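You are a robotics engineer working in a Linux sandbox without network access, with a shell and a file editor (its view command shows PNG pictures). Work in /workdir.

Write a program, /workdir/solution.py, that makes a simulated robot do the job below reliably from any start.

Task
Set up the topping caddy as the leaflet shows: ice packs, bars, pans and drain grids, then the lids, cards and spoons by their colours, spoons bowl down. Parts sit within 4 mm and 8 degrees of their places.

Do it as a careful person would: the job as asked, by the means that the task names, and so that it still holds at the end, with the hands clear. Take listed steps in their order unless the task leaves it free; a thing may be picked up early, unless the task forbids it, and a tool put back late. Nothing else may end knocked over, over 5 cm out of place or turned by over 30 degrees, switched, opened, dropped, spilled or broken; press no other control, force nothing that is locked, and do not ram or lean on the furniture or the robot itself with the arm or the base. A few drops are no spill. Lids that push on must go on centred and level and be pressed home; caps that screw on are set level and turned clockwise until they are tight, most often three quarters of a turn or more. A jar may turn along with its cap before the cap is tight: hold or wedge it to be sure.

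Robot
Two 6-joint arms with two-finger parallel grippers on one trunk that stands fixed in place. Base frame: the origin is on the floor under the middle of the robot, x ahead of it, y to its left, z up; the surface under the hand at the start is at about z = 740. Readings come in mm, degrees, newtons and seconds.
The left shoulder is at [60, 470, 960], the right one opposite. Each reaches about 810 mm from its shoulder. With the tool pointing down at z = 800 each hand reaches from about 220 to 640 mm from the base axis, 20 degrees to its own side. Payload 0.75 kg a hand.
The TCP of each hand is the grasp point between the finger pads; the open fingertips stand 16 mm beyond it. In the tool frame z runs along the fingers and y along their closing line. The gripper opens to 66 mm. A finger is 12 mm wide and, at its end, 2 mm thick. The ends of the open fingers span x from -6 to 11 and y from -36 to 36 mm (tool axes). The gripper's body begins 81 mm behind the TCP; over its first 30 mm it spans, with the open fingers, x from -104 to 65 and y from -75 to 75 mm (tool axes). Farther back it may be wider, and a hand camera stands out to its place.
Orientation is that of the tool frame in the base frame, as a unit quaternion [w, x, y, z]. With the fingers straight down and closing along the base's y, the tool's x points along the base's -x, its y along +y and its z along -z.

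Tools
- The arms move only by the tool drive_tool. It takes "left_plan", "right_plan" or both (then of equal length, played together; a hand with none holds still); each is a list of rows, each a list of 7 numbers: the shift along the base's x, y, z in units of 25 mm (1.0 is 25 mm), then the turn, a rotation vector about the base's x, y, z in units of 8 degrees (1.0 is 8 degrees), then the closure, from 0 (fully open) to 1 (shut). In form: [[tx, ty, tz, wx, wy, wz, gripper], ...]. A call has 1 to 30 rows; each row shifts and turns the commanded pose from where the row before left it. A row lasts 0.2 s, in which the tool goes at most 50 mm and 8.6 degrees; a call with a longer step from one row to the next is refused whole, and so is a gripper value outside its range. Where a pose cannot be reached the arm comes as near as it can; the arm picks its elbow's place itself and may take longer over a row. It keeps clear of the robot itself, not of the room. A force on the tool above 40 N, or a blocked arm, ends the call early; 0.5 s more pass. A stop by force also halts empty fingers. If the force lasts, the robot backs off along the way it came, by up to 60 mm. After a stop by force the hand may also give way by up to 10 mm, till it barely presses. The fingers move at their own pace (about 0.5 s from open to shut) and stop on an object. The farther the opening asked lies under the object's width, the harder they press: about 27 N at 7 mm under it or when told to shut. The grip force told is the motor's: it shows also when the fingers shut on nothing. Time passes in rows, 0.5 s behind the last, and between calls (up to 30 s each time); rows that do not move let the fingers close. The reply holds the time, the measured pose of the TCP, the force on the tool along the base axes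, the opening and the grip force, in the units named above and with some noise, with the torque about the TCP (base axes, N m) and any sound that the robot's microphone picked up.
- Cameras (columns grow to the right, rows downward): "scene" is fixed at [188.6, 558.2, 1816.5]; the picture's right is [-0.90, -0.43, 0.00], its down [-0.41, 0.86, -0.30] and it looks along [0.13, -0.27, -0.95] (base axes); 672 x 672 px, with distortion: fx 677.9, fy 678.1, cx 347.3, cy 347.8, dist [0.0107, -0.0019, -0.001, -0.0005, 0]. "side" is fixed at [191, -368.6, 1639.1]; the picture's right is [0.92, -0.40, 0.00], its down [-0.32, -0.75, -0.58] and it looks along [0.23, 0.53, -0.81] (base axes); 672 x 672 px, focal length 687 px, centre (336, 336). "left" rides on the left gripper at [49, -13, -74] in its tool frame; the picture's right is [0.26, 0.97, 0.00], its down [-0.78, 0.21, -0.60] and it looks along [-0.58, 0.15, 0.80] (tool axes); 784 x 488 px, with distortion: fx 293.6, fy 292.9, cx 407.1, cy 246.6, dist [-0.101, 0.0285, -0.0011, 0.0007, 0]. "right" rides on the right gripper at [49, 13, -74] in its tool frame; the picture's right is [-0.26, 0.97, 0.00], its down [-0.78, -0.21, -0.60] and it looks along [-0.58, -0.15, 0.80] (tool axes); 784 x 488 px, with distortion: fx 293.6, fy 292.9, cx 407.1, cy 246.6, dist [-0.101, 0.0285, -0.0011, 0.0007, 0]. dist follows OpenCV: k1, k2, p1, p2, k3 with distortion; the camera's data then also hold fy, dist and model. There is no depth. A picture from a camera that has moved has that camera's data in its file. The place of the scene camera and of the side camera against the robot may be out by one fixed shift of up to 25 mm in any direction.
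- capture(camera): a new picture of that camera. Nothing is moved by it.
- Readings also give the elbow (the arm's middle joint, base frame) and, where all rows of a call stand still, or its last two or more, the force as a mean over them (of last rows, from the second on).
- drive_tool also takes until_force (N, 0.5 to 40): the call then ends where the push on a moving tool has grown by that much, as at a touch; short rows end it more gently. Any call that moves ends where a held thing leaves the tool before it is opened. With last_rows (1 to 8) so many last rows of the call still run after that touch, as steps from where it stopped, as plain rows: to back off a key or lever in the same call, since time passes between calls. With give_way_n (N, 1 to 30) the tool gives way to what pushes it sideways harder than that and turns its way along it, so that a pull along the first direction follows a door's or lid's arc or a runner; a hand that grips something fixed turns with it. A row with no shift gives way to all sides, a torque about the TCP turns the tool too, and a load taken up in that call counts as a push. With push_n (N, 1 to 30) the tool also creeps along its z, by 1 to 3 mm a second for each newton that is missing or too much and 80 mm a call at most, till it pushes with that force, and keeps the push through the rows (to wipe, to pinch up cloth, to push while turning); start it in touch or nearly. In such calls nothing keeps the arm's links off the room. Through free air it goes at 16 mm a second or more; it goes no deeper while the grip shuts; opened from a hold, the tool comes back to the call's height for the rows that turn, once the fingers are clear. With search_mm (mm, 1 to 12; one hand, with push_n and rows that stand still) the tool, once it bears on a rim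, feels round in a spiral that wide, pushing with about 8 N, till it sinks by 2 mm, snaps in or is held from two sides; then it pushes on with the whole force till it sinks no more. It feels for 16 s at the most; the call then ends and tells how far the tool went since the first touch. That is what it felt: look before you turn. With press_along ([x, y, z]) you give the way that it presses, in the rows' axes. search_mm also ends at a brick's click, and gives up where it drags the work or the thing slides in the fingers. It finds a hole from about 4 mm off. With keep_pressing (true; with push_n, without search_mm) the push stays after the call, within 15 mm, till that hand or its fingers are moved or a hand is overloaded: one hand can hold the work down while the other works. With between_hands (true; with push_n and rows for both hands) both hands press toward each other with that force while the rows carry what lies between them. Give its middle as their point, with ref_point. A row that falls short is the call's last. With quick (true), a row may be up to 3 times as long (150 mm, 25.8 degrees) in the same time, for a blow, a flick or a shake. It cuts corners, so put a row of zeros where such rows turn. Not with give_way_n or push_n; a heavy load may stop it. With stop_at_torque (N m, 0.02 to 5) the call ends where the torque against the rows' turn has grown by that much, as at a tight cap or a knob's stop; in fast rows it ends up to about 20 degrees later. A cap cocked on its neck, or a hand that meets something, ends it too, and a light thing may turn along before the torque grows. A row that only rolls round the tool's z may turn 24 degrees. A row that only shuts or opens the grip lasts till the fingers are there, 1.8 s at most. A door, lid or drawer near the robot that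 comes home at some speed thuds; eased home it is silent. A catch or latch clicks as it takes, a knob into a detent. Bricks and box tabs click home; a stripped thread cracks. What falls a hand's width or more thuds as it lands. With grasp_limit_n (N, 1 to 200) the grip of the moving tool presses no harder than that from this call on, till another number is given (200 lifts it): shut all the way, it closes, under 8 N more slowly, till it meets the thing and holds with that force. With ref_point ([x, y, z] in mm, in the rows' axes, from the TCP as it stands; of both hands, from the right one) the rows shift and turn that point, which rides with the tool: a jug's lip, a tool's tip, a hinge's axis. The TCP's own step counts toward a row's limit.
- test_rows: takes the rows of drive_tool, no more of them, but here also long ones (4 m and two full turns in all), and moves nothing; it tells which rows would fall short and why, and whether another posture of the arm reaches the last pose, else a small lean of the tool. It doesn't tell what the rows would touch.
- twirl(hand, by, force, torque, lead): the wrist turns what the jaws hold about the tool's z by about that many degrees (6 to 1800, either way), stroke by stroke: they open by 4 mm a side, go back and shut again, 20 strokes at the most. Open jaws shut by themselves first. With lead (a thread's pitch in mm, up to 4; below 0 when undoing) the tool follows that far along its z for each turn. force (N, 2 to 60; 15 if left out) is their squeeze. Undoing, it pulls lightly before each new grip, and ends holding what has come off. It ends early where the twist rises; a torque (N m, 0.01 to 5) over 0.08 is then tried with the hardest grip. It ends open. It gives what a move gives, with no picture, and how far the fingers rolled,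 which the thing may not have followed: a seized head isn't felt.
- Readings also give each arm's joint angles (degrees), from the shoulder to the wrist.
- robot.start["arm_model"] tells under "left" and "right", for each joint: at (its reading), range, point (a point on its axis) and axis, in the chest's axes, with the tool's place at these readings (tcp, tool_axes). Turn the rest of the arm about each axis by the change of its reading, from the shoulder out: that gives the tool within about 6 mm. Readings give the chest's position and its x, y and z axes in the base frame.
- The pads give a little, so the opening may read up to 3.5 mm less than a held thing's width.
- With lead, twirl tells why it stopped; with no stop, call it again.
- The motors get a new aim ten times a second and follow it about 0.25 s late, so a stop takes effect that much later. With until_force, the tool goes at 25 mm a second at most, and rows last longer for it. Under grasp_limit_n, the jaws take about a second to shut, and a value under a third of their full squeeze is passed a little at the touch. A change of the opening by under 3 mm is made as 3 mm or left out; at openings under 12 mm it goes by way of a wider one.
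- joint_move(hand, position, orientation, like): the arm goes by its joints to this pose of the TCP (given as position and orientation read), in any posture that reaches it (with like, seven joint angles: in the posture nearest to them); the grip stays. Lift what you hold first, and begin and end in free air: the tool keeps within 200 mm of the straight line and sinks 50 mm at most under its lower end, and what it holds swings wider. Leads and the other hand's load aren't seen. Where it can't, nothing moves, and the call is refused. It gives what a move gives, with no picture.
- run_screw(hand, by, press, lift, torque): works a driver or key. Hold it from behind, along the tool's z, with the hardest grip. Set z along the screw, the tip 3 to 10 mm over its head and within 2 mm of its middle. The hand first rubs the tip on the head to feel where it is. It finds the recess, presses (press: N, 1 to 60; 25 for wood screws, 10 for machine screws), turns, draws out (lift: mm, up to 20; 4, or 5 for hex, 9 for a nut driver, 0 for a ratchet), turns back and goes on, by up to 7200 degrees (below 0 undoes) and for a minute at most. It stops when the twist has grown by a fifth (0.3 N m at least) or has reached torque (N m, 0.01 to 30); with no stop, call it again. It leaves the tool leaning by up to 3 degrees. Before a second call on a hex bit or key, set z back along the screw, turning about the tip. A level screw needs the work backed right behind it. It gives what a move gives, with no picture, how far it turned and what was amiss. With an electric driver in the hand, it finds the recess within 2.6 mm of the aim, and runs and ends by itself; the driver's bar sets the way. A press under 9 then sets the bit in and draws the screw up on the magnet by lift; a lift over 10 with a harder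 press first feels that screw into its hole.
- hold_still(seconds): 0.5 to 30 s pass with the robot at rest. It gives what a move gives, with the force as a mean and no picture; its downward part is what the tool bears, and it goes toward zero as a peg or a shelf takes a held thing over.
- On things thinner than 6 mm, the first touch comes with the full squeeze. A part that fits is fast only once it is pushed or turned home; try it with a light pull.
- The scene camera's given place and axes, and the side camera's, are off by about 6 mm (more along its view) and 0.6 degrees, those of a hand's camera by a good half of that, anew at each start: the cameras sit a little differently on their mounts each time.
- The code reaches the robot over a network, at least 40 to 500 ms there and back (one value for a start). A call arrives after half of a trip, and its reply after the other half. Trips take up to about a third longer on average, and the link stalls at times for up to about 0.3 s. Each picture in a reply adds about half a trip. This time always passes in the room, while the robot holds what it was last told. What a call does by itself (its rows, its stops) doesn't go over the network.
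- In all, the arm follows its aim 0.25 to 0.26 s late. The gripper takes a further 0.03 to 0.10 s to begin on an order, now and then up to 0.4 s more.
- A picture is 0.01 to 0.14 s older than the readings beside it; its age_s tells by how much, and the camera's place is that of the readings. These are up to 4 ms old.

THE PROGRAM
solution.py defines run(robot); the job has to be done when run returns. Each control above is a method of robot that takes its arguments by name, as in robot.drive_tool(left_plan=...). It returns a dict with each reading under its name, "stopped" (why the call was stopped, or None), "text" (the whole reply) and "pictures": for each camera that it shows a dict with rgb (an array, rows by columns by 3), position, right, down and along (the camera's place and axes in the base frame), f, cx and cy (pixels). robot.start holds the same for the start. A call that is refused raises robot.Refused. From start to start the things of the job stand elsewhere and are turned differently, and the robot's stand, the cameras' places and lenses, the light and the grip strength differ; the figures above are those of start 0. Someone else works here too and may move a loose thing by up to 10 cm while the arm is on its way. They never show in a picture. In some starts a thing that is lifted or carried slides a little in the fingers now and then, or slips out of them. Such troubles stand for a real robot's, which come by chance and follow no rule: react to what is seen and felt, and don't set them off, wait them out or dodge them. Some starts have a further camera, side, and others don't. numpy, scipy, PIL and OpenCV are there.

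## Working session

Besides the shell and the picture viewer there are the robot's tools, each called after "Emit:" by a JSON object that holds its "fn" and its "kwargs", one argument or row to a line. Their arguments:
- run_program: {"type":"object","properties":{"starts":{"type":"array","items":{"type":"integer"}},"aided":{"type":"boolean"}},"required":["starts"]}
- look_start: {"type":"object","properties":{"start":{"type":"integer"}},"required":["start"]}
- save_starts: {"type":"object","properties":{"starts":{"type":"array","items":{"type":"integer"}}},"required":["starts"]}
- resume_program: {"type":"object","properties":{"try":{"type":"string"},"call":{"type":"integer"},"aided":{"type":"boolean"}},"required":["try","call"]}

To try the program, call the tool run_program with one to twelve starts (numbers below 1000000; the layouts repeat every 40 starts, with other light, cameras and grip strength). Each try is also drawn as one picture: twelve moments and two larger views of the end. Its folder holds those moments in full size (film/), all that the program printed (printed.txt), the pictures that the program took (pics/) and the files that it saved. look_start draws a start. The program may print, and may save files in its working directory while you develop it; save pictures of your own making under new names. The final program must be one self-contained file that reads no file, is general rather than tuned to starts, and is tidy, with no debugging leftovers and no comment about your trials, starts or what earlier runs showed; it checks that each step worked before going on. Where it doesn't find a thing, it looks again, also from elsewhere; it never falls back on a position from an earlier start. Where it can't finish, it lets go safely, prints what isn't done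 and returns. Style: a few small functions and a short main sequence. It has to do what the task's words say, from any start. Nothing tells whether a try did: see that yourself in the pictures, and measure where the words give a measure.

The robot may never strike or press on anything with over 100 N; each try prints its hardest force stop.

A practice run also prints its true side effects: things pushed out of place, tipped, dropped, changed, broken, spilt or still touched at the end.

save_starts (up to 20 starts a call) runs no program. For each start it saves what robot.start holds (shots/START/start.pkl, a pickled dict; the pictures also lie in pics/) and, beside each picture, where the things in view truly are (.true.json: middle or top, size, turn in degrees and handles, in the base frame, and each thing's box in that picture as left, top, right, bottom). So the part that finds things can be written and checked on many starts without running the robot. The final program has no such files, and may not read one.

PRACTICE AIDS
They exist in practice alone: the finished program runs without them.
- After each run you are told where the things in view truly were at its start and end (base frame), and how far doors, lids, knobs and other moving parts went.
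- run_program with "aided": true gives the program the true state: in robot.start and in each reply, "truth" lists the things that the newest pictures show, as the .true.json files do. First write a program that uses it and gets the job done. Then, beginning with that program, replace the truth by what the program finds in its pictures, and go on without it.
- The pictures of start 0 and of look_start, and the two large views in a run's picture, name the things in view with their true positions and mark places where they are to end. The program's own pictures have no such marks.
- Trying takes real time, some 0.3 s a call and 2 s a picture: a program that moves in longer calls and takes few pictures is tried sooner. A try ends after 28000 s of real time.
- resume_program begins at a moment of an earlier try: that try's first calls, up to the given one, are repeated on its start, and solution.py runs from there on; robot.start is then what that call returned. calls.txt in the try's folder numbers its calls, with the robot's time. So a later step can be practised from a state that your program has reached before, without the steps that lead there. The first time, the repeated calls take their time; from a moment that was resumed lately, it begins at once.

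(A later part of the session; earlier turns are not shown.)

```bash
cd /workdir; cat src/c_vision.py
```

```text
# ---------------------------------------------------------------- pictures

CHANNELS = {"red": [0], "green": [1], "blue": [2], "yellow": [0, 1]}
RANDOM = np.random.default_rng(0)
BLOOM = 0.3    # by how many mm a thing may look larger or smaller than it is


def camera_pose(data):
    return pose(data["position"], squared_up([data["right"], data["down"], data["along"]]))


def tint(rgb, colour):
    """How strongly each pixel has a colour, whatever its brightness."""
    high = rgb[..., CHANNELS[colour]].min(-1)
    low = np.delete(rgb, CHANNELS[colour], -1).max(-1)
    return (high - low) / (high + low + 20) - (0.1 if colour == "yellow" else 0)


def slopes(image):
    return [cv2.Sobel(image, -1, *order, scale=1 / 8) for order in ((1, 0), (0, 1))]


def edge_tensor(rgb):
    """Products xx, xy and yy of the brightness slopes, relative to the local brightness."""
    light = cv2.GaussianBlur(rgb, (0, 0), 4) + 30
    x, y = (slope / light for slope in slopes(cv2.GaussianBlur(rgb, (0, 0), 0.8)))
    return np.dstack([(x * x).mean(2), (x * y).mean(2), (y * y).mean(2)])


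def sample(image, pixels, how=cv2.INTER_LINEAR):
    return cv2.remap(image, pixels.astype(np.float32), None, how, borderMode=cv2.BORDER_REPLICATE)


class View:
    """A picture, the pose of its camera and the pixels that the fingers leave clear."""

    def __init__(self, data, place, fingers=(), joints=None):
        self.data, self.place, self.joints = data, place, joints
        self.rgb = data["rgb"][..., :3].astype(np.float32)
        self.clear = np.zeros(self.rgb.shape[:2], np.uint8)
        self.clear[3:-3, 3:-3] = 1
        self.layers = {}
        if len(fingers):
            self.clear &= ~self.covered(fingers)

    def seen_from(self, place):
        """The same picture, with its camera's pose given in another frame."""
        view = object.__new__(View)
        view.__dict__.update(self.__dict__, place=place)
        return view

    def covered(self, pieces):
        """The pixels behind convex pieces that are given in the camera's axes."""
        mask = np.zeros_like(self.clear)
        for piece in pieces:
            pairs = np.array(list(itertools.combinations(piece, 2)))
            share = np.linspace(0, 1, 12)[:, None, None]
            points = (pairs[:, 0] * share + pairs[:, 1] * (1 - share)).reshape(-1, 3)
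            points = points[points[:, 2] > 3]
            hull = cv2.convexHull((points[:, :2] / points[:, 2:]).astype(np.float32))[:, 0]
            rim = np.vstack([np.linspace(a, b, 20) for a, b in zip(hull, np.roll(hull, -1, 0))])
            cv2.fillPoly(mask, [self.project(np.c_[rim, np.ones(len(rim))]).astype(np.int32)], 1)
        return cv2.dilate(mask, np.ones((9, 9), np.uint8))

    def project(self, points):
        """Pixels of points that are given in the camera's axes."""
        depth = np.maximum(points[..., 2], 1e-3)
        x, y = points[..., 0] / depth, points[..., 1] / depth
        k1, k2, p1, p2, k3 = self.data.get("dist", np.zeros(5))
        r = np.minimum(x * x + y * y, 3.5)
        scale = 1 + r * (k1 + r * (k2 + r * k3))
        u = x * scale + 2 * p1 * x * y + p2 * (r + 2 * x * x)
        v = y * scale + 2 * p2 * x * y + p1 * (r + 2 * y * y)
        u, v = self.data["f"] * u, self.data.get("fy", self.data["f"]) * v
        return np.clip(np.stack([u + self.data["cx"], v + self.data["cy"]], -1), -9000, 9000)

    def pixels(self, points):
        return self.project(carry(invert(self.place), points))

    def shows(self, pixels):
        height, width = self.clear.shape
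        spot = np.clip(np.rint(pixels), 0, (width - 1, height - 1)).astype(int)
        return self.clear[spot[..., 1], spot[..., 0]] > 0

    def layer(self, colour):
        """The slopes of a colour, or without one the edge tensor, and their noise level."""
        if colour not in self.layers:
            if colour:
                layer = np.dstack(slopes(cv2.GaussianBlur(tint(self.rgb, colour), (0, 0), 0.9)))
                self.layers[colour] = layer, 0.015
            else:
                layer = edge_tensor(self.rgb)
                noise = np.sqrt(np.median((layer[..., 0] + layer[..., 2])[self.clear > 0]))
                self.layers[colour] = layer, 1.6 * noise + 0.002
        return self.layers[colour]

    def edges_near(self, pixels, normals, reach, colour):
        """Where edges cross the normals through some pixels: their distances and weights."""
        layer, noise = self.layer(colour)
        steps = np.arange(-reach - 1, reach + 1.1, 1.0 if reach > 8 else 0.5)
        x, y = normals[:, :1], normals[:, 1:]
        track = pixels[:, None] + steps[:, None] * normals[:, None]
        aside = 1.5 * np.hstack([-y, x])[:, None]
        values = sum(sample(layer, track + k * aside, cv2.INTER_CUBIC) for k in (-1, 0, 1)) / 3
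        if colour:
            across = -(values[..., 0] * x + values[..., 1] * y)
            whole = np.hypot(values[..., 0], values[..., 1])
        else:
            across = values[..., 0] * x * x + 2 * values[..., 1] * x * y + values[..., 2] * y * y
            across, whole = np.sqrt(abs(across)), np.sqrt(abs(values[..., 0] + values[..., 2]))
        before, here, after = across[:, :-2], across[:, 1:-1], across[:, 2:]
        peak = (here > before) & (here >= after) & (here > noise) & (here > 0.9 * whole[:, 1:-1])
        weight = peak * self.shows(track[:, 1:-1]) * here / (abs(here) + 2 * noise)
        nudge = 0.5 * (before - after) / np.minimum(before - 2 * here + after, -1e-9)
        where = steps[1:-1] + np.clip(nudge, -0.5, 0.5) * (steps[1] - steps[0])
        best = np.argsort(-weight, 1)[:, :2 + int(reach // 5)]
        return np.take_along_axis(where, best, 1), np.take_along_axis(weight, best, 1)


# ---------------------------------------------------------------- fitting a shape to pictures

def hidden(points, eye, blocks, margin):
    """Whether boxes, grown by a margin, stand between points and the eye."""
    rays = (eye - points)[:, None] + 1e-9
    a = (blocks[:, 0] - margin - points[:, None]) / rays
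    b = (blocks[:, 1] + margin - points[:, None]) / rays
    enter, leave = np.minimum(a, b).max(2), np.maximum(a, b).min(2)
    return ((enter < leave) & (leave > 1e-3) & (enter < 1)).any(1)


def outline(hulls, in_camera):
    """Samples of the outline of convex pieces, running clockwise in the picture."""
    def flat(points):
        points = carry(in_camera, points)
        return points[:, :2] / np.maximum(points[:, 2:], 1)

    rims = [hull[cv2.convexHull(flat(hull).astype(np.float32), returnPoints=False)[:, 0]]
            for hull in hulls]
    samples = []
    for rim in rims:
        ends = np.roll(rim, -1, 0)
        run = np.r_[0, np.cumsum(np.linalg.norm(flat(ends) - flat(rim), axis=1))]
        spots = np.linspace(0, run[-1], int(np.clip(run[-1] * 80, 40, 160)), endpoint=False)
        side = np.searchsorted(run, spots, "right") - 1
        share = (spots - run[side]) / (run[side + 1] - run[side])
        edge = np.hstack([rim[side] + share[:, None] * (ends - rim)[side], unit(ends - rim)[side]])
        for other in (flat(other) for other in rims if other is not rim):
            along, to = np.roll(other, -1, 0) - other, flat(edge[:, :3])[:, None] - other
            edge = edge[(along[:, 0] * to[..., 1] < along[:, 1] * to[..., 0]).any(1)]
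        samples.append(edge)
    return np.vstack(samples)


def visible_edges(shape, place, view, others):
    """The points of a shape's edges that a view should show, with their pixels and normals."""
    eye = view.place[:3, 3]
    if shape.hulls:
        edges = outline(shape.hulls, invert(view.place) @ place)
    else:
        edges = shape.edges
        edges = edges[~hidden(edges[:, :3], carry(invert(place), eye), shape.blocks, -0.4)]
    points = carry(place, edges[:, :3])
    pixels = view.pixels(points)
    along = view.pixels(carry(place, edges[:, :3] + 0.1 * edges[:, 3:])) - pixels
    keep = view.shows(pixels) & (carry(invert(view.place), points)[:, 2] > 20)
    keep &= np.linalg.norm(along, axis=1) > (0 if shape.hulls else 0.03)
    for other in others:
        back = invert(other.place)
        local, local_eye = carry(back, points), carry(back, eye)
        near = np.flatnonzero(keep & hidden(local, local_eye, other.shape.bounds[None], 1))
        keep[near] = ~hidden(local[near], local_eye, other.shape.blocks, 0.5)
    along = unit(along[keep])
    return points[keep], pixels[keep], np.c_[along[:, 1], -along[:, 0]]


def edge_gains(view, points, pixels, normals, frame, body):
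    """How far edge points move along their normals as a body shifts, turns in a frame, or swells."""
    pull = np.stack([((view.pixels(points + 0.05 * axis) - pixels) * normals).sum(1) / 0.05 for axis in np.eye(3)], 1)
    bounds, local = body.shape.bounds, carry(invert(body.place), points)
    swell = (pull @ body.place[:3, :3]) * (2 * local - bounds.sum(0)) / (bounds[1] - bounds[0])
    pull = pull @ frame[:3, :3]
    return np.c_[pull, np.radians(np.cross(carry(invert(frame), points), pull)), swell.sum(1)]


@dataclass
class Fit:
    place: np.ndarray
    support: float = 0.0            # the share of the expected edges that the pictures show
    count: int = 0                  # how many edge points were expected
    certainty: np.ndarray = None    # the pose's information matrix, from the pictures alone


def snap(twists, gains, where, weight, spread, blurs):
    """Draws each of many pose guesses onto the edges near it; gives the best and its certainty."""
    pairs = (gains[:, :, None] * gains[:, None]).reshape(len(gains), -1)
    for blur in blurs:
        miss = where - (twists @ gains.T)[..., None]
        near = weight / (1 + (miss / blur) ** 2) ** 2
        total = near.sum(2) + 1e-9
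        trust = total / (total + 0.3) / (2 * max(blur, 1) ** 2)
        goal = (near * where).sum(2) / total
        certainty = (trust @ pairs).reshape(-1, len(spread), len(spread))
        twists = np.linalg.solve(certainty + np.diag(spread ** -2), ((trust * goal) @ gains)[..., None])[..., 0]
    best = np.argmax(near.max(2).sum(1) - 0.01 * len(gains) * ((twists / spread) ** 2).sum(1))
    return twists[best], certainty[best]


def fit(thing, views, guess, spread, others=(), frame=None):
    """Fits a thing to views. Its guessed pose may be off by spread, along and about a frame."""
    frame = guess if frame is None else frame
    spread, twist = np.r_[spread, BLOOM], np.zeros(7)
    result = Fit(guess)
    for share, tries in ((1.0, 120), (0.35, 40), (0.05, 1), (0.0, 1)):
        seen = [(view, *visible_edges(thing.shape, result.place, view, others)) for view in views]
        seen = [entry for entry in seen if len(entry[1])]
        if sum(len(entry[1]) for entry in seen) < 12:
            return Fit(guess)
        gains = np.vstack([edge_gains(*entry, frame, Thing(thing.shape, place=result.place)) for entry in seen])
        blur = share * np.percentile(np.linalg.norm(gains * spread, axis=1), 80)
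        reach = np.clip(np.ceil(2.5 * blur), 4, 45)
        where, weight = map(np.vstack, zip(*(view.edges_near(pixels, normals, reach, thing.colour)
                                             for view, _, pixels, normals in seen)))
        where += (gains[:, :6] @ twist[:6])[:, None]
        some = slice(None, None, 1 + len(gains) // 300 if tries > 1 else 1)
        twists = twist + share * spread * RANDOM.normal(size=(tries, 7)) * (np.arange(tries) > 0)[:, None]
        blurs = np.geomspace(np.clip(blur / 2, 1.2, 6), 1, 7)
        twist, certainty = snap(twists, gains[some], where[some], weight[some], spread, blurs)
        found = ((abs(where - (gains @ twist)[:, None]) < 1.3) & (weight > 0)).any(1)
        place = frame @ from_twist(twist[:6]) @ invert(frame) @ guess
        result = Fit(place, found.mean(), len(found), certainty[:6, :6])
    return result


# ---------------------------------------------------------------- searching the table

CELL = 2


def level_grid(area, height, step):
    (x0, x1), (y0, y1) = area
    x, y = np.meshgrid(np.arange(x0, x1, step), np.arange(y0, y1, step))
    return np.dstack([x, y, np.full(x.shape, height)])


def top_view(views, area, height, colour):
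    """What the views show on a level plane: a colour's share, or edges as doubled directions."""
    total = count = 0
    for view in views:
        points = level_grid(area, height, CELL if colour else CELL / 2)
        pixels = view.pixels(points)
        rays = view.place[:3, 3] - points
        weight = view.shows(pixels) * (rays[..., 2] / np.linalg.norm(rays, axis=2)) ** 4
        if colour:
            value = np.clip(tint(sample(view.rgb, pixels), colour) / 0.1 - 0.8, 0, 1)[..., None]
        else:
            xx, xy, yy = cv2.split(edge_tensor(sample(view.rgb, pixels)))
            strength = np.sqrt(xx + yy) + 1e-6
            crest = np.maximum(strength - cv2.GaussianBlur(strength, (0, 0), 2.5), 0)
            value = np.dstack([xx - yy, 2 * xy]) * (crest / (crest + view.layer(None)[1]) / strength ** 2)[..., None]
        total, count = total + value * weight[..., None], count + weight
    result = (total / (count[..., None] + 0.02)).astype(np.float32)
    return result if colour else result[::2, ::2]


def search(thing, views, area, ground, most):
    """The likeliest poses of a thing that lies flat in an area of the table."""
    marks, margin = thing.shape.marks, int(np.linalg.norm(thing.shape.marks[:, :2], axis=1).max() / CELL) + 2
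    wide = np.array(area) + np.array([-margin, margin]) * CELL
    levels = {z: top_view(views, wide, ground + z, thing.colour) for z in np.unique(marks[:, 2])}
    rows, columns = np.array(next(iter(levels.values())).shape[:2]) - 2 * margin
    best, best_yaw = np.full((rows, columns), -1, np.float32), np.zeros((rows, columns))
    for yaw in np.arange(0, 360 / len(thing.shape.turns), min(6, 110 / margin)):
        spots = margin + np.rint(carry(turned(z=yaw), marks[:, :3])[:, :2] / CELL).astype(int)
        score, layers = np.zeros((rows, columns), np.float32), {}
        for (column, row), mark in zip(spots, marks):
            key = mark[2], round(mark[3], 3) if thing.colour else round(np.degrees(np.arctan2(mark[4], mark[3])) % 180)
            if key not in layers:
                if thing.colour:
                    layers[key] = levels[key[0]][..., 0] * key[1]
                else:
                    double = np.radians(2 * (key[1] + yaw))
                    layer = levels[key[0]] @ -np.float32([np.cos(double), np.sin(double)])
                    layers[key] = cv2.dilate(layer, np.ones((2, 2), np.uint8)) / len(marks)
            score += layers[key][row:row + rows, column:column + columns]
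        best_yaw[score > best], best = yaw, np.maximum(best, score)
    peaks = np.argwhere((best == cv2.dilate(best, np.ones((9, 9), np.uint8))) & (best > 0.1))
    peaks = sorted(map(tuple, peaks), key=lambda peak: -best[peak])[:most]
    return [(best[row, column], pose((area[0][0] + CELL * column, area[1][0] + CELL * row, ground),
                                     (0, 0, best_yaw[row, column]))) for row, column in peaks]
```

```bash
cd /workdir; cat src/d_arm.py src/e_table.py
```

```text
# ---------------------------------------------------------------- the arms

UPPER_ARM, FOREARM, HAND, SHOULDER_BEND = 305.94, 300.0, 200.0, 11.31
LOWEST, HIGHEST = np.array([-100, -60, 22, -150, 14, -172]), np.array([100, 69, 150, 150, 122, 172])
FULL_GAP = 66.0
DOWN = turned(y=180)


class Trouble(Exception):
    """A step did not go as it should."""


def reading_pose(reply, side):
    w, *axis = reply[side + "_orientation"]
    angle = np.degrees(2 * np.arctan2(np.linalg.norm(axis), w))
    return pose(reply[side + "_position"], angle * unit(np.array(axis)))


def strain(joints):
    """How awkward postures are: endless beyond the joints' limits."""
    spare = np.minimum(joints - LOWEST, HIGHEST - joints)
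    cost = 3 * np.exp(-spare / (5, 2, 5, 20, 8, 6)).sum(-1) + (joints[..., 5] / 200) ** 2
    return np.where((spare > 0).all(-1), cost, np.inf)


def backed(tool, distance):
    return tool @ pose((0, 0, -distance))


def step_between(start, end):
    """The shift and the turn from one pose to another, in base axes."""
    return np.r_[end[:3, 3] - start[:3, 3], to_twist(end @ invert(start))[3:]]


def stepped(start, step):
    return pose(start[:3, 3] + step[:3], rotation(step[3:]) @ start[:3, :3])


def limited(step, shift, turn):
    return step / max(1, np.linalg.norm(step[:3]) / shift, np.linalg.norm(step[3:]) / turn)


@dataclass(eq=False)
class Load(Thing):
    """A thing in the fingers, placed in tool axes."""
    thing: Thing = None
    taken: np.ndarray = None    # how it was taken, or where it has slid to
    width: float = 0.0


class Arm:
    """One arm with its gripper and camera. Joints are as read; poses are the true ones."""

    def __init__(self, robot, side):
        self.robot, self.side = robot, side
        model, chest = robot.start["arm_model"][side], np.round(robot.start["chest position"])
        self.shoulder = chest + model["point"][1]
        self.error = np.zeros(6)        # true joint angles less the readings
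        self.flange = pose()            # where the fingers truly sit on the wrist
        self.lens = robot.start["pictures"][side]
        self.nominal_mount = invert(pose(chest + model["tcp"], squared_up(model["tool_axes"]))) @ camera_pose(self.lens)
        self.mount = self.nominal_mount
        self.push = np.zeros(6)         # which way each joint was last driven
        self.opening = FULL_GAP
        self.load = None
        self.read(robot.start)
        self.aim = self.command(self.joints)    # where the robot's command is believed to stand

    def read(self, reply):
        self.joints = self.inverse(reading_pose(reply, self.side))
        self.gap = reply[self.side + "_finger_gap"]

    def forward(self, joints):
        heading = rotation((0, 0, joints[0]))
        upper = heading @ rotation((0, joints[1] + SHOULDER_BEND, 0))
        fore = heading @ rotation((0, joints[1] + joints[2], 0))
        tool = fore @ rotation((0, 0, joints[3])) @ rotation((0, joints[4], 0)) @ rotation((0, 0, joints[5]))
        return pose(self.shoulder + UPPER_ARM * upper[:, 2] + FOREARM * fore[:, 2] + HAND * tool[:, 2], tool)

    def inverse(self, places):
        x, y, z = np.moveaxis(places[..., :3, 3] - HAND * places[..., :3, 2] - self.shoulder, -1, 0)
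        span = np.sqrt(x * x + y * y + z * z)
        heading, slope = np.arctan2(y, x), np.arctan2(np.hypot(x, y), z)
        upper, fore = (np.arccos(np.clip((a * a + span * span - b * b) / (2 * a * span), -1, 1))
                       for a, b in ((UPPER_ARM, FOREARM), (FOREARM, UPPER_ARM)))
        side = np.stack([-np.sin(heading), np.cos(heading), 0 * heading], -1)
        along = np.sin(slope + fore)[..., None] * np.cross(side, UP) + np.cos(slope + fore)[..., None] * UP
        rest = np.stack([np.cross(side, along), side, along], -2) @ places[..., :3, :3]
        angles = [heading, slope - upper, upper + fore, np.arctan2(rest[..., 1, 2], rest[..., 0, 2]),
                  np.arccos(np.clip(rest[..., 2, 2], -1, 1)), np.arctan2(rest[..., 2, 1], -rest[..., 2, 0])]
        return np.degrees(np.stack(angles, -1)) + (0, -SHOULDER_BEND, SHOULDER_BEND, 0, 0, 0)

    def tool(self, joints=None):
        return self.forward((self.joints if joints is None else joints) + self.error) @ self.flange

    def joints_for(self, tools):
        return self.inverse(tools @ invert(self.flange)) - self.error

    def nearest_joints(self, tool):
        """Joints for a pose; one that is too far away is drawn in toward the shoulder."""
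        inward = unit((self.shoulder - tool[:3, 3]) * (1, 1, 0))
        joints = self.joints_for(np.array([pose(inward * step) @ tool for step in np.arange(0, 120, 0.5)]))
        within = (joints[:, 2] > LOWEST[2] - 1) & (joints[:, 1] < HIGHEST[1] + 0.5)
        return np.clip(joints[np.argmax(within)], LOWEST - 1, HIGHEST + 1)

    def bearing(self, point):
        return np.degrees(np.arctan2(point[1] - self.shoulder[1], point[0] - self.shoulder[0]))

    def over(self, heading, radius, height, lean=0.0):
        """A pose that points down, placed by its bearing and distance from the shoulder."""
        return pose((*self.shoulder[:2], TABLE + height), (0, 0, heading)) @ pose((radius, 0, 0), (0, 180 - lean, 0))

    def view(self, data):
        fingers = [carry(invert(self.mount), finger)
                   for piece in FINGER_PIECES for finger in both_fingers(piece, self.gap)]
        return View(data, self.tool() @ self.mount, fingers, self.joints)

    def look(self):
        data = self.robot.capture(camera=self.side)["pictures"][self.side]
        self.joints = self.inverse(camera_pose(data) @ invert(self.nominal_mount))
        return self.view(data)

    def command(self, joints):
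        """The pose to ask for, so that weight and friction leave the joints at some angles."""
        upper, fore = np.sin(np.radians([joints[1] + SHOULDER_BEND, joints[1] + joints[2]]))
        weight = np.array([0, -0.9 * upper - 0.5 * fore, -0.55 * fore, 0, 0, 0])
        friction = np.array([0.12, 0.5 + 0.47 * upper, 0.37, 0.12, 0.12, 0.12])
        return self.forward(joints + weight + self.push * friction)

    def learn(self, share):
        """Corrects where the command is believed to stand, by where the arm has come to rest."""
        self.aim = stepped(self.aim, limited(share * step_between(self.aim, self.command(self.joints)), 5, 1))

    def row_to(self, aim, opening):
        step = limited(step_between(self.aim, aim), 49, 8.4)
        self.aim, self.opening = stepped(self.aim, step), opening
        return [*map(float, step / (25, 25, 25, 8, 8, 8)), float(1 - opening / FULL_GAP)]

    def drive(self, aims, openings):
        """Sends the command through some poses, one row each."""
        steps = list(zip(aims, openings))
        for first in range(0, len(steps), 30):
            rows = [self.row_to(*step) for step in steps[first:first + 30]]
            reply = self.robot.drive_tool(**{self.side + "_plan": rows})
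            self.read(reply)
            if reply["stopped"] or "out of reach" in reply["text"]:
                self.push *= not reply["stopped"]
                self.aim = self.command(self.joints)
                if self.load and "left the tool" in reply["text"]:
                    raise Trouble(f"the {self.lose()} slipped out of the {self.side} hand")
                if reply["stopped"] or np.linalg.norm(self.aim[:3, 3] - aims[first:first + 30][-1][:3, 3]) > 12:
                    raise Trouble(f"the {self.side} arm did not get through: {reply['stopped'] or 'out of reach'}")

    def lose(self):
        """Gives up the load for lost below the hand."""
        thing, middle = self.load.thing, carry(self.tool() @ self.load.place, self.load.shape.bounds.mean(0))
        thing.near, self.load = np.r_[middle[:2], TRAY_FLOOR], None
        return thing

    def grip(self, opening):
        self.drive([self.aim] * 3, [opening] * 3)

    def paced(self, path, speed):
        """Joint angles along a path, some mm apart and closer at both ends."""
        path = np.vstack([self.joints, path])
        tools = [self.forward(joints) for joints in path]
        steps = np.array([offset(a, b) for a, b in zip(tools, tools[1:])]).reshape(-1, 2, 3)
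        run = np.r_[0, np.cumsum((np.linalg.norm(steps, axis=2) / (speed, 7.5)).max(1) + 1e-6)]
        pace = np.r_[0.3, 0.7, np.ones(int(run[-1])), 0.7, 0.3]
        return np.stack([np.interp(np.cumsum(pace) / pace.sum() * run[-1], run, column) for column in path.T], 1)

    def play(self, rows, first=None, then=None):
        """Moves through joint angles, one row each, with the fingers set first or afterwards."""
        aims, last = [self.aim] * (2 if first else 0), self.joints
        for joints in rows:
            moved = abs(joints - last) > 0.1
            self.push, last = np.where(moved, np.sign(joints - last), self.push), np.where(moved, joints, last)
            aims.append(self.command(joints))
        self.drive(aims + aims[-1:] * 3, [first or self.opening] * (len(aims) + 1) + [then or first or self.opening] * 2)

    def follow(self, path, speed=35, **fingers):
        """Moves along joint angles through free air."""
        self.play(self.paced(path, speed), **fingers)
        self.learn(0.5)
        if np.linalg.norm(offset(self.tool(), self.tool(path[-1]))[:3]) > 18:
            raise Trouble(f"the {self.side} arm is held up")

    def line_to(self, tool, start=None):
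        """Joints along the straight way to a pose."""
        start = self.tool() if start is None else start
        way = offset(start, tool)
        shares = np.linspace(0, 1, 2 + int(np.linalg.norm(way[:3]) / 8))[1:]
        return np.array([self.nearest_joints(start @ from_twist(share * way)) for share in shares])

    def slide(self, tool, speed=18, **fingers):
        self.follow(self.line_to(tool), speed, **fingers)

    def creep(self, tool, speed=7):
        """Moves slowly and straight, where the hand may touch something."""
        self.play(self.paced(self.line_to(tool), speed))

    def miss(self, tool, points, way):
        """How far points that ride on the tool are from where a pose puts them: aside, and behind."""
        misses = carry(tool, points) - carry(self.tool(), points)
        return np.linalg.norm(np.cross(misses, way), axis=1).max(), (misses @ way).mean()

    def settle(self, tool, points, way, within, **fingers):
        """Runs up to a pose until points on the tool are within some mm of it.

        Each joint comes in as it will go on along the way, so that its friction stays the same.
        """
        goal = self.nearest_joints(tool)
        onward = self.nearest_joints(pose(5 * way) @ tool) - goal
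        run_up = np.copysign(np.maximum(abs(onward), (0.3, 0.5, 0.5, 0.5, 0.5, 0.5)), onward)
        for share in (1, 0.7, 0.5, 0.5, 0.5):
            rows = goal - np.outer((1, 1, 0.9, 0.7, 0.5, 0.3, 0.15, 0.05, 0), run_up)
            self.play(np.vstack([self.paced(self.line_to(self.tool(rows[0])), 18), rows]), **fingers)
            aside, behind = self.miss(tool, points, way)
            if aside < within and abs(behind) < 2 * within:
                return self.learn(0.3)
            self.learn(share)
        if max(aside, abs(behind)) > 4:
            raise Trouble(f"the {self.side} arm does not settle")


# ---------------------------------------------------------------- calibration

LIKELY_ERRORS = np.array([1.5, 0.6, 0.6, 4, 2, 4, 0.8, 0.8, 0.8, 0.3, 0.3, 0.3])


def find_mount(arm):
    """Finds where the hand's camera sits from how it sees the fingers."""
    view = View(arm.look().data, arm.nominal_mount)
    found = fit(Thing(fingers_shape(arm.gap)), [view], pose(), (3, 3, 3, 0.4, 0.4, 0.4), frame=view.place)
    if found.support > 0.55:
        arm.mount = invert(found.place) @ arm.nominal_mount
    return found.support > 0.55


@dataclass
class Sighting:
    """Where a camera saw a thing that stands level at a known height."""
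    arm: Arm
    view: View
    thing: Thing
    height: float
    found: Fit

    def __post_init__(self):
        self.in_tool = self.arm.mount @ invert(self.view.place) @ self.found.place
        spread = 3 * np.linalg.inv(self.found.certainty + 1e-3 * np.eye(6)) + np.diag([0.2, 0.2, 0.3, 0.05, 0.05, 0.04]) ** 2
        self.weight = np.linalg.cholesky(np.linalg.inv(spread)).T

    def misfit(self):
        return self.weight @ offset(self.arm.tool(self.view.joints) @ self.in_tool, self.thing.place)


def solve_errors(arms, sightings):
    """Sets the arms' joint errors and the things' places so that all sightings agree."""
    heights = {sighting.thing: sighting.height for sighting in sightings}

    def misfit(values):
        for arm, own in zip(arms, values[:24].reshape(2, 12) * LIKELY_ERRORS):
            arm.error, arm.flange = own[:6], from_twist(own[6:])
        for (thing, height), (x, y, yaw) in zip(heights.items(), values[24:].reshape(-1, 3)):
            thing.place = pose((x, y, height), (0, 0, yaw))
        return np.concatenate([values[:24], *(sighting.misfit() for sighting in sightings)])

    values = np.concatenate([*(np.r_[arm.error, to_twist(arm.flange)] / LIKELY_ERRORS for arm in arms),
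                             *([*thing.place[:2, 3], yaw_of(thing.place)] for thing in heights)])
    for caution in (0, 0.2, 0.4, 0.4):
        now = misfit(values)
        gains = np.stack([misfit(values + 0.01 * step) - now for step in np.eye(len(values))], 1) / 0.01
        trust = 1 / np.sqrt(1 + (caution * now) ** 2)
        values -= np.linalg.lstsq(gains * trust[:, None], now * trust, rcond=None)[0]
    misfit(values)


# ---------------------------------------------------------------- what stands on the table

MAP_CORNER, MAP_SIZE = np.array([0, -800]), (1700, 1000)
STAND_FRONT, STAND_TOP = 195, 835    # the robot's own stand
PAD = pose((2.6, 0, 11))    # the middle of the pads, in tool axes


def outline_points(vertices, step):
    """Points along all the lines between some vertices."""
    lines = [line(a, b, step)[:, :3] for a, b in itertools.combinations(vertices, 2)]
    return np.vstack([vertices, *lines])


FINGER_POINTS = np.vstack([outline_points(FINGER_PIECES[0], 12), *FINGER_PIECES[1:]])
BODY_POINTS = np.array([(x, y, -81) for x in np.linspace(-104, 65, 9) for y in np.linspace(-75, 75, 9)
                        if abs(x) < 45 or abs(y) < 40]
                       + [(x, y, z) for x in (35, 65) for y in (-30, 0, 30) for z in (-66, -111)]
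                       + [(-104, y, -150) for y in (-40, 0, 40)]
                       + [(x, y, -HAND) for x in (-30, 30) for y in (-30, 30)])


def hand_points(gap, load=None):
    """Points on a gripper and on what it holds, in tool axes."""
    points = [*both_fingers(FINGER_POINTS, gap), BODY_POINTS]
    if load:
        points.append(carry(load.place, outline_points(corners(load.shape.bounds), 15)))
    return np.vstack(points)


def heights_at(relief, points):
    cells = np.clip(np.rint(points[..., :2] - MAP_CORNER), 0, (MAP_SIZE[1] - 1, MAP_SIZE[0] - 1)).astype(int)
    return relief[cells[..., 1], cells[..., 0]]


def clearance(relief, tools, points):
    """How far above the relief points stay that ride on a tool, or on each of many."""
    points = points @ np.swapaxes(tools[..., :3, :3], -1, -2) + tools[..., None, :3, 3]
    return (points[..., 2] - heights_at(relief, points)).min(-1)


def levelled(place, height):
    return pose((*place[:2, 3], height), (0, 0, yaw_of(place)))


def overlap(a, b):
    """The share of the smaller thing's footprint that lies on the other's."""
    def footprint(thing):
        return cv2.convexHull(carry(thing.place, corners(thing.shape.bounds))[:, :2].astype(np.float32))
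    a, b = footprint(a), footprint(b)
    return cv2.intersectConvexConvex(a, b)[0] / min(cv2.contourArea(a), cv2.contourArea(b))


class Table:
    """The things whose places are known."""

    def __init__(self):
        self.caddy = Thing(CADDY)
        self.things = [self.caddy]

    def placed(self, but=None):
        return [thing for thing in self.things if thing.place is not None and thing is not but]

    def of_kind(self, shape, colour=None):
        return [thing for thing in self.things if thing.shape is shape and thing.colour == colour]

    def in_caddy(self, thing):
        middle = carry(invert(self.caddy.place) @ thing.place, thing.shape.bounds.mean(0))
        return thing.shape is not TRAY and (abs(middle - CADDY.bounds.mean(0))[:2] < (122, 101)).all()

    def move_caddy(self, place):
        """Takes a new pose for the caddy and all that is in it."""
        change = place @ invert(self.caddy.place)
        for thing in [thing for thing in self.placed() if self.in_caddy(thing)]:
            thing.place = change @ thing.place

    def extent(self):
        """The part of the table that the trays and the caddy span: rows x and y."""
        points = np.vstack([carry(thing.place, corners(thing.shape.bounds))
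                            for thing in self.placed() if thing.shape in (TRAY, CADDY)])
        return np.array([points.min(0), points.max(0)]).T[:2]

    def relief(self, margin=0, but=None):
        """The height of the highest thing within a margin of each square mm."""
        relief = np.full(MAP_SIZE, TABLE, np.float32)
        blocks = [carry(thing.place, corners(block)) for thing in self.placed(but) for block in thing.shape.blocks]
        for block in sorted(blocks, key=lambda block: block[:, 2].max()):
            hull = cv2.convexHull(np.rint(16 * (block[:, :2] - MAP_CORNER)).astype(np.int32))
            cv2.fillConvexPoly(relief, hull, float(block[:, 2].max()), shift=4)
        if self.of_kind(TRAY):    # the leaflet leans back behind the trays
            beyond = MAP_CORNER[0] + np.arange(MAP_SIZE[1]) - self.extent()[0, 1] - 25
            np.maximum(relief, TABLE + 2.5 * beyond.astype(np.float32), out=relief)
        else:
            np.maximum(relief, TABLE + 90, out=relief)
        relief[:, :STAND_FRONT - MAP_CORNER[0]] = STAND_TOP
        return cv2.dilate(relief, np.ones((2 * margin + 1,) * 2, np.uint8)) if margin else relief


def route(table, arm, goal):
    """Joints that lead up, across and down to a posture, clear of all that is known."""
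    relief, points = np.maximum(table.relief(15), TABLE + 40), hand_points(max(arm.gap, arm.opening), arm.load)
    start, end = arm.tool(), arm.tool(goal)
    for level in min(start[2, 3], end[2, 3]) + np.arange(0, 300, 15):
        up, down = (arm.line_to(raised(tool, max(level - tool[2, 3], 0)), tool) for tool in (start, end))
        across = np.linspace(up[-1], down[-1], 3 + int(abs(up[-1] - down[-1]).max() / 3))
        if min(clearance(relief, arm.tool(joints), points) for joints in across) > 20:
            break
    return np.vstack([up, across, down[::-1], goal])


def travel(table, arm, goal, **options):
    arm.follow(route(table, arm, goal), **options)


def park(table, arm):
    goal = arm.joints_for(arm.over(np.sign(arm.shoulder[1]) * 10, 280, 240))
    if abs(goal - arm.joints).max() > 8:
        travel(table, arm, goal)


ATTITUDES = np.array([turned(roll, -lean) @ turned(z=spin) @ DOWN for lean in range(-30, 61, 10)
                      for roll in range(-45, 46, 15) for spin in range(-180, 180, 20)])


def viewpoints(table, arm, target, distance, like):
    """Postures that look at a point, each from another side, and their costs.

    The cheapest come first: those at about a distance, with the tool turned like a given pose.
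    """
    sight = arm.mount[:3, :3] @ unit(np.array([0, -0.35, 1]))
    extra = np.repeat([0, 30, 60, 100, 150, 220], len(ATTITUDES))
    tools = np.tile(turned(z=arm.bearing(target)) @ ATTITUDES, (6, 1, 1))
    aimed = arm.mount[:3, 3] + (distance + extra)[:, None] * sight
    tools[:, :3, 3] = target - np.einsum("nij,nj->ni", tools[:, :3, :3], aimed)
    joints = arm.joints_for(tools)
    turn = np.degrees(np.arccos(np.clip((tools[:, :3, :3] * like[:3, :3]).sum((1, 2)) / 2 - 0.5, -1, 1)))
    costs = strain(joints) + extra / 40 + turn / 40
    order = np.argsort(costs)[:min(np.isfinite(costs).sum(), 1500)]
    order = order[clearance(table.relief(15), tools[order], hand_points(FULL_GAP, arm.load)[::2]) > 22]
    if not len(order):
        raise Trouble(f"the {arm.side} hand cannot look at {target.round()}")
    sides = np.rint((tools[order, :3, :3] @ sight)[:, :2] / 0.25)
    order = order[np.sort(np.unique(sides, axis=0, return_index=True)[1])]
    return joints[order], costs[order]


def look_from(table, arm, joints):
    travel(table, arm, joints, first=None if arm.load else FULL_GAP)
    return arm.look()


def look_toward(table, arm, target, distance, lean, roll, spin):
    """Takes a picture of a point, with the tool turned about as asked."""
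    like = turned(z=arm.bearing(target)) @ turned(roll, -lean) @ turned(z=spin) @ DOWN
    return look_from(table, arm, viewpoints(table, arm, target, distance, like)[0][0])
```

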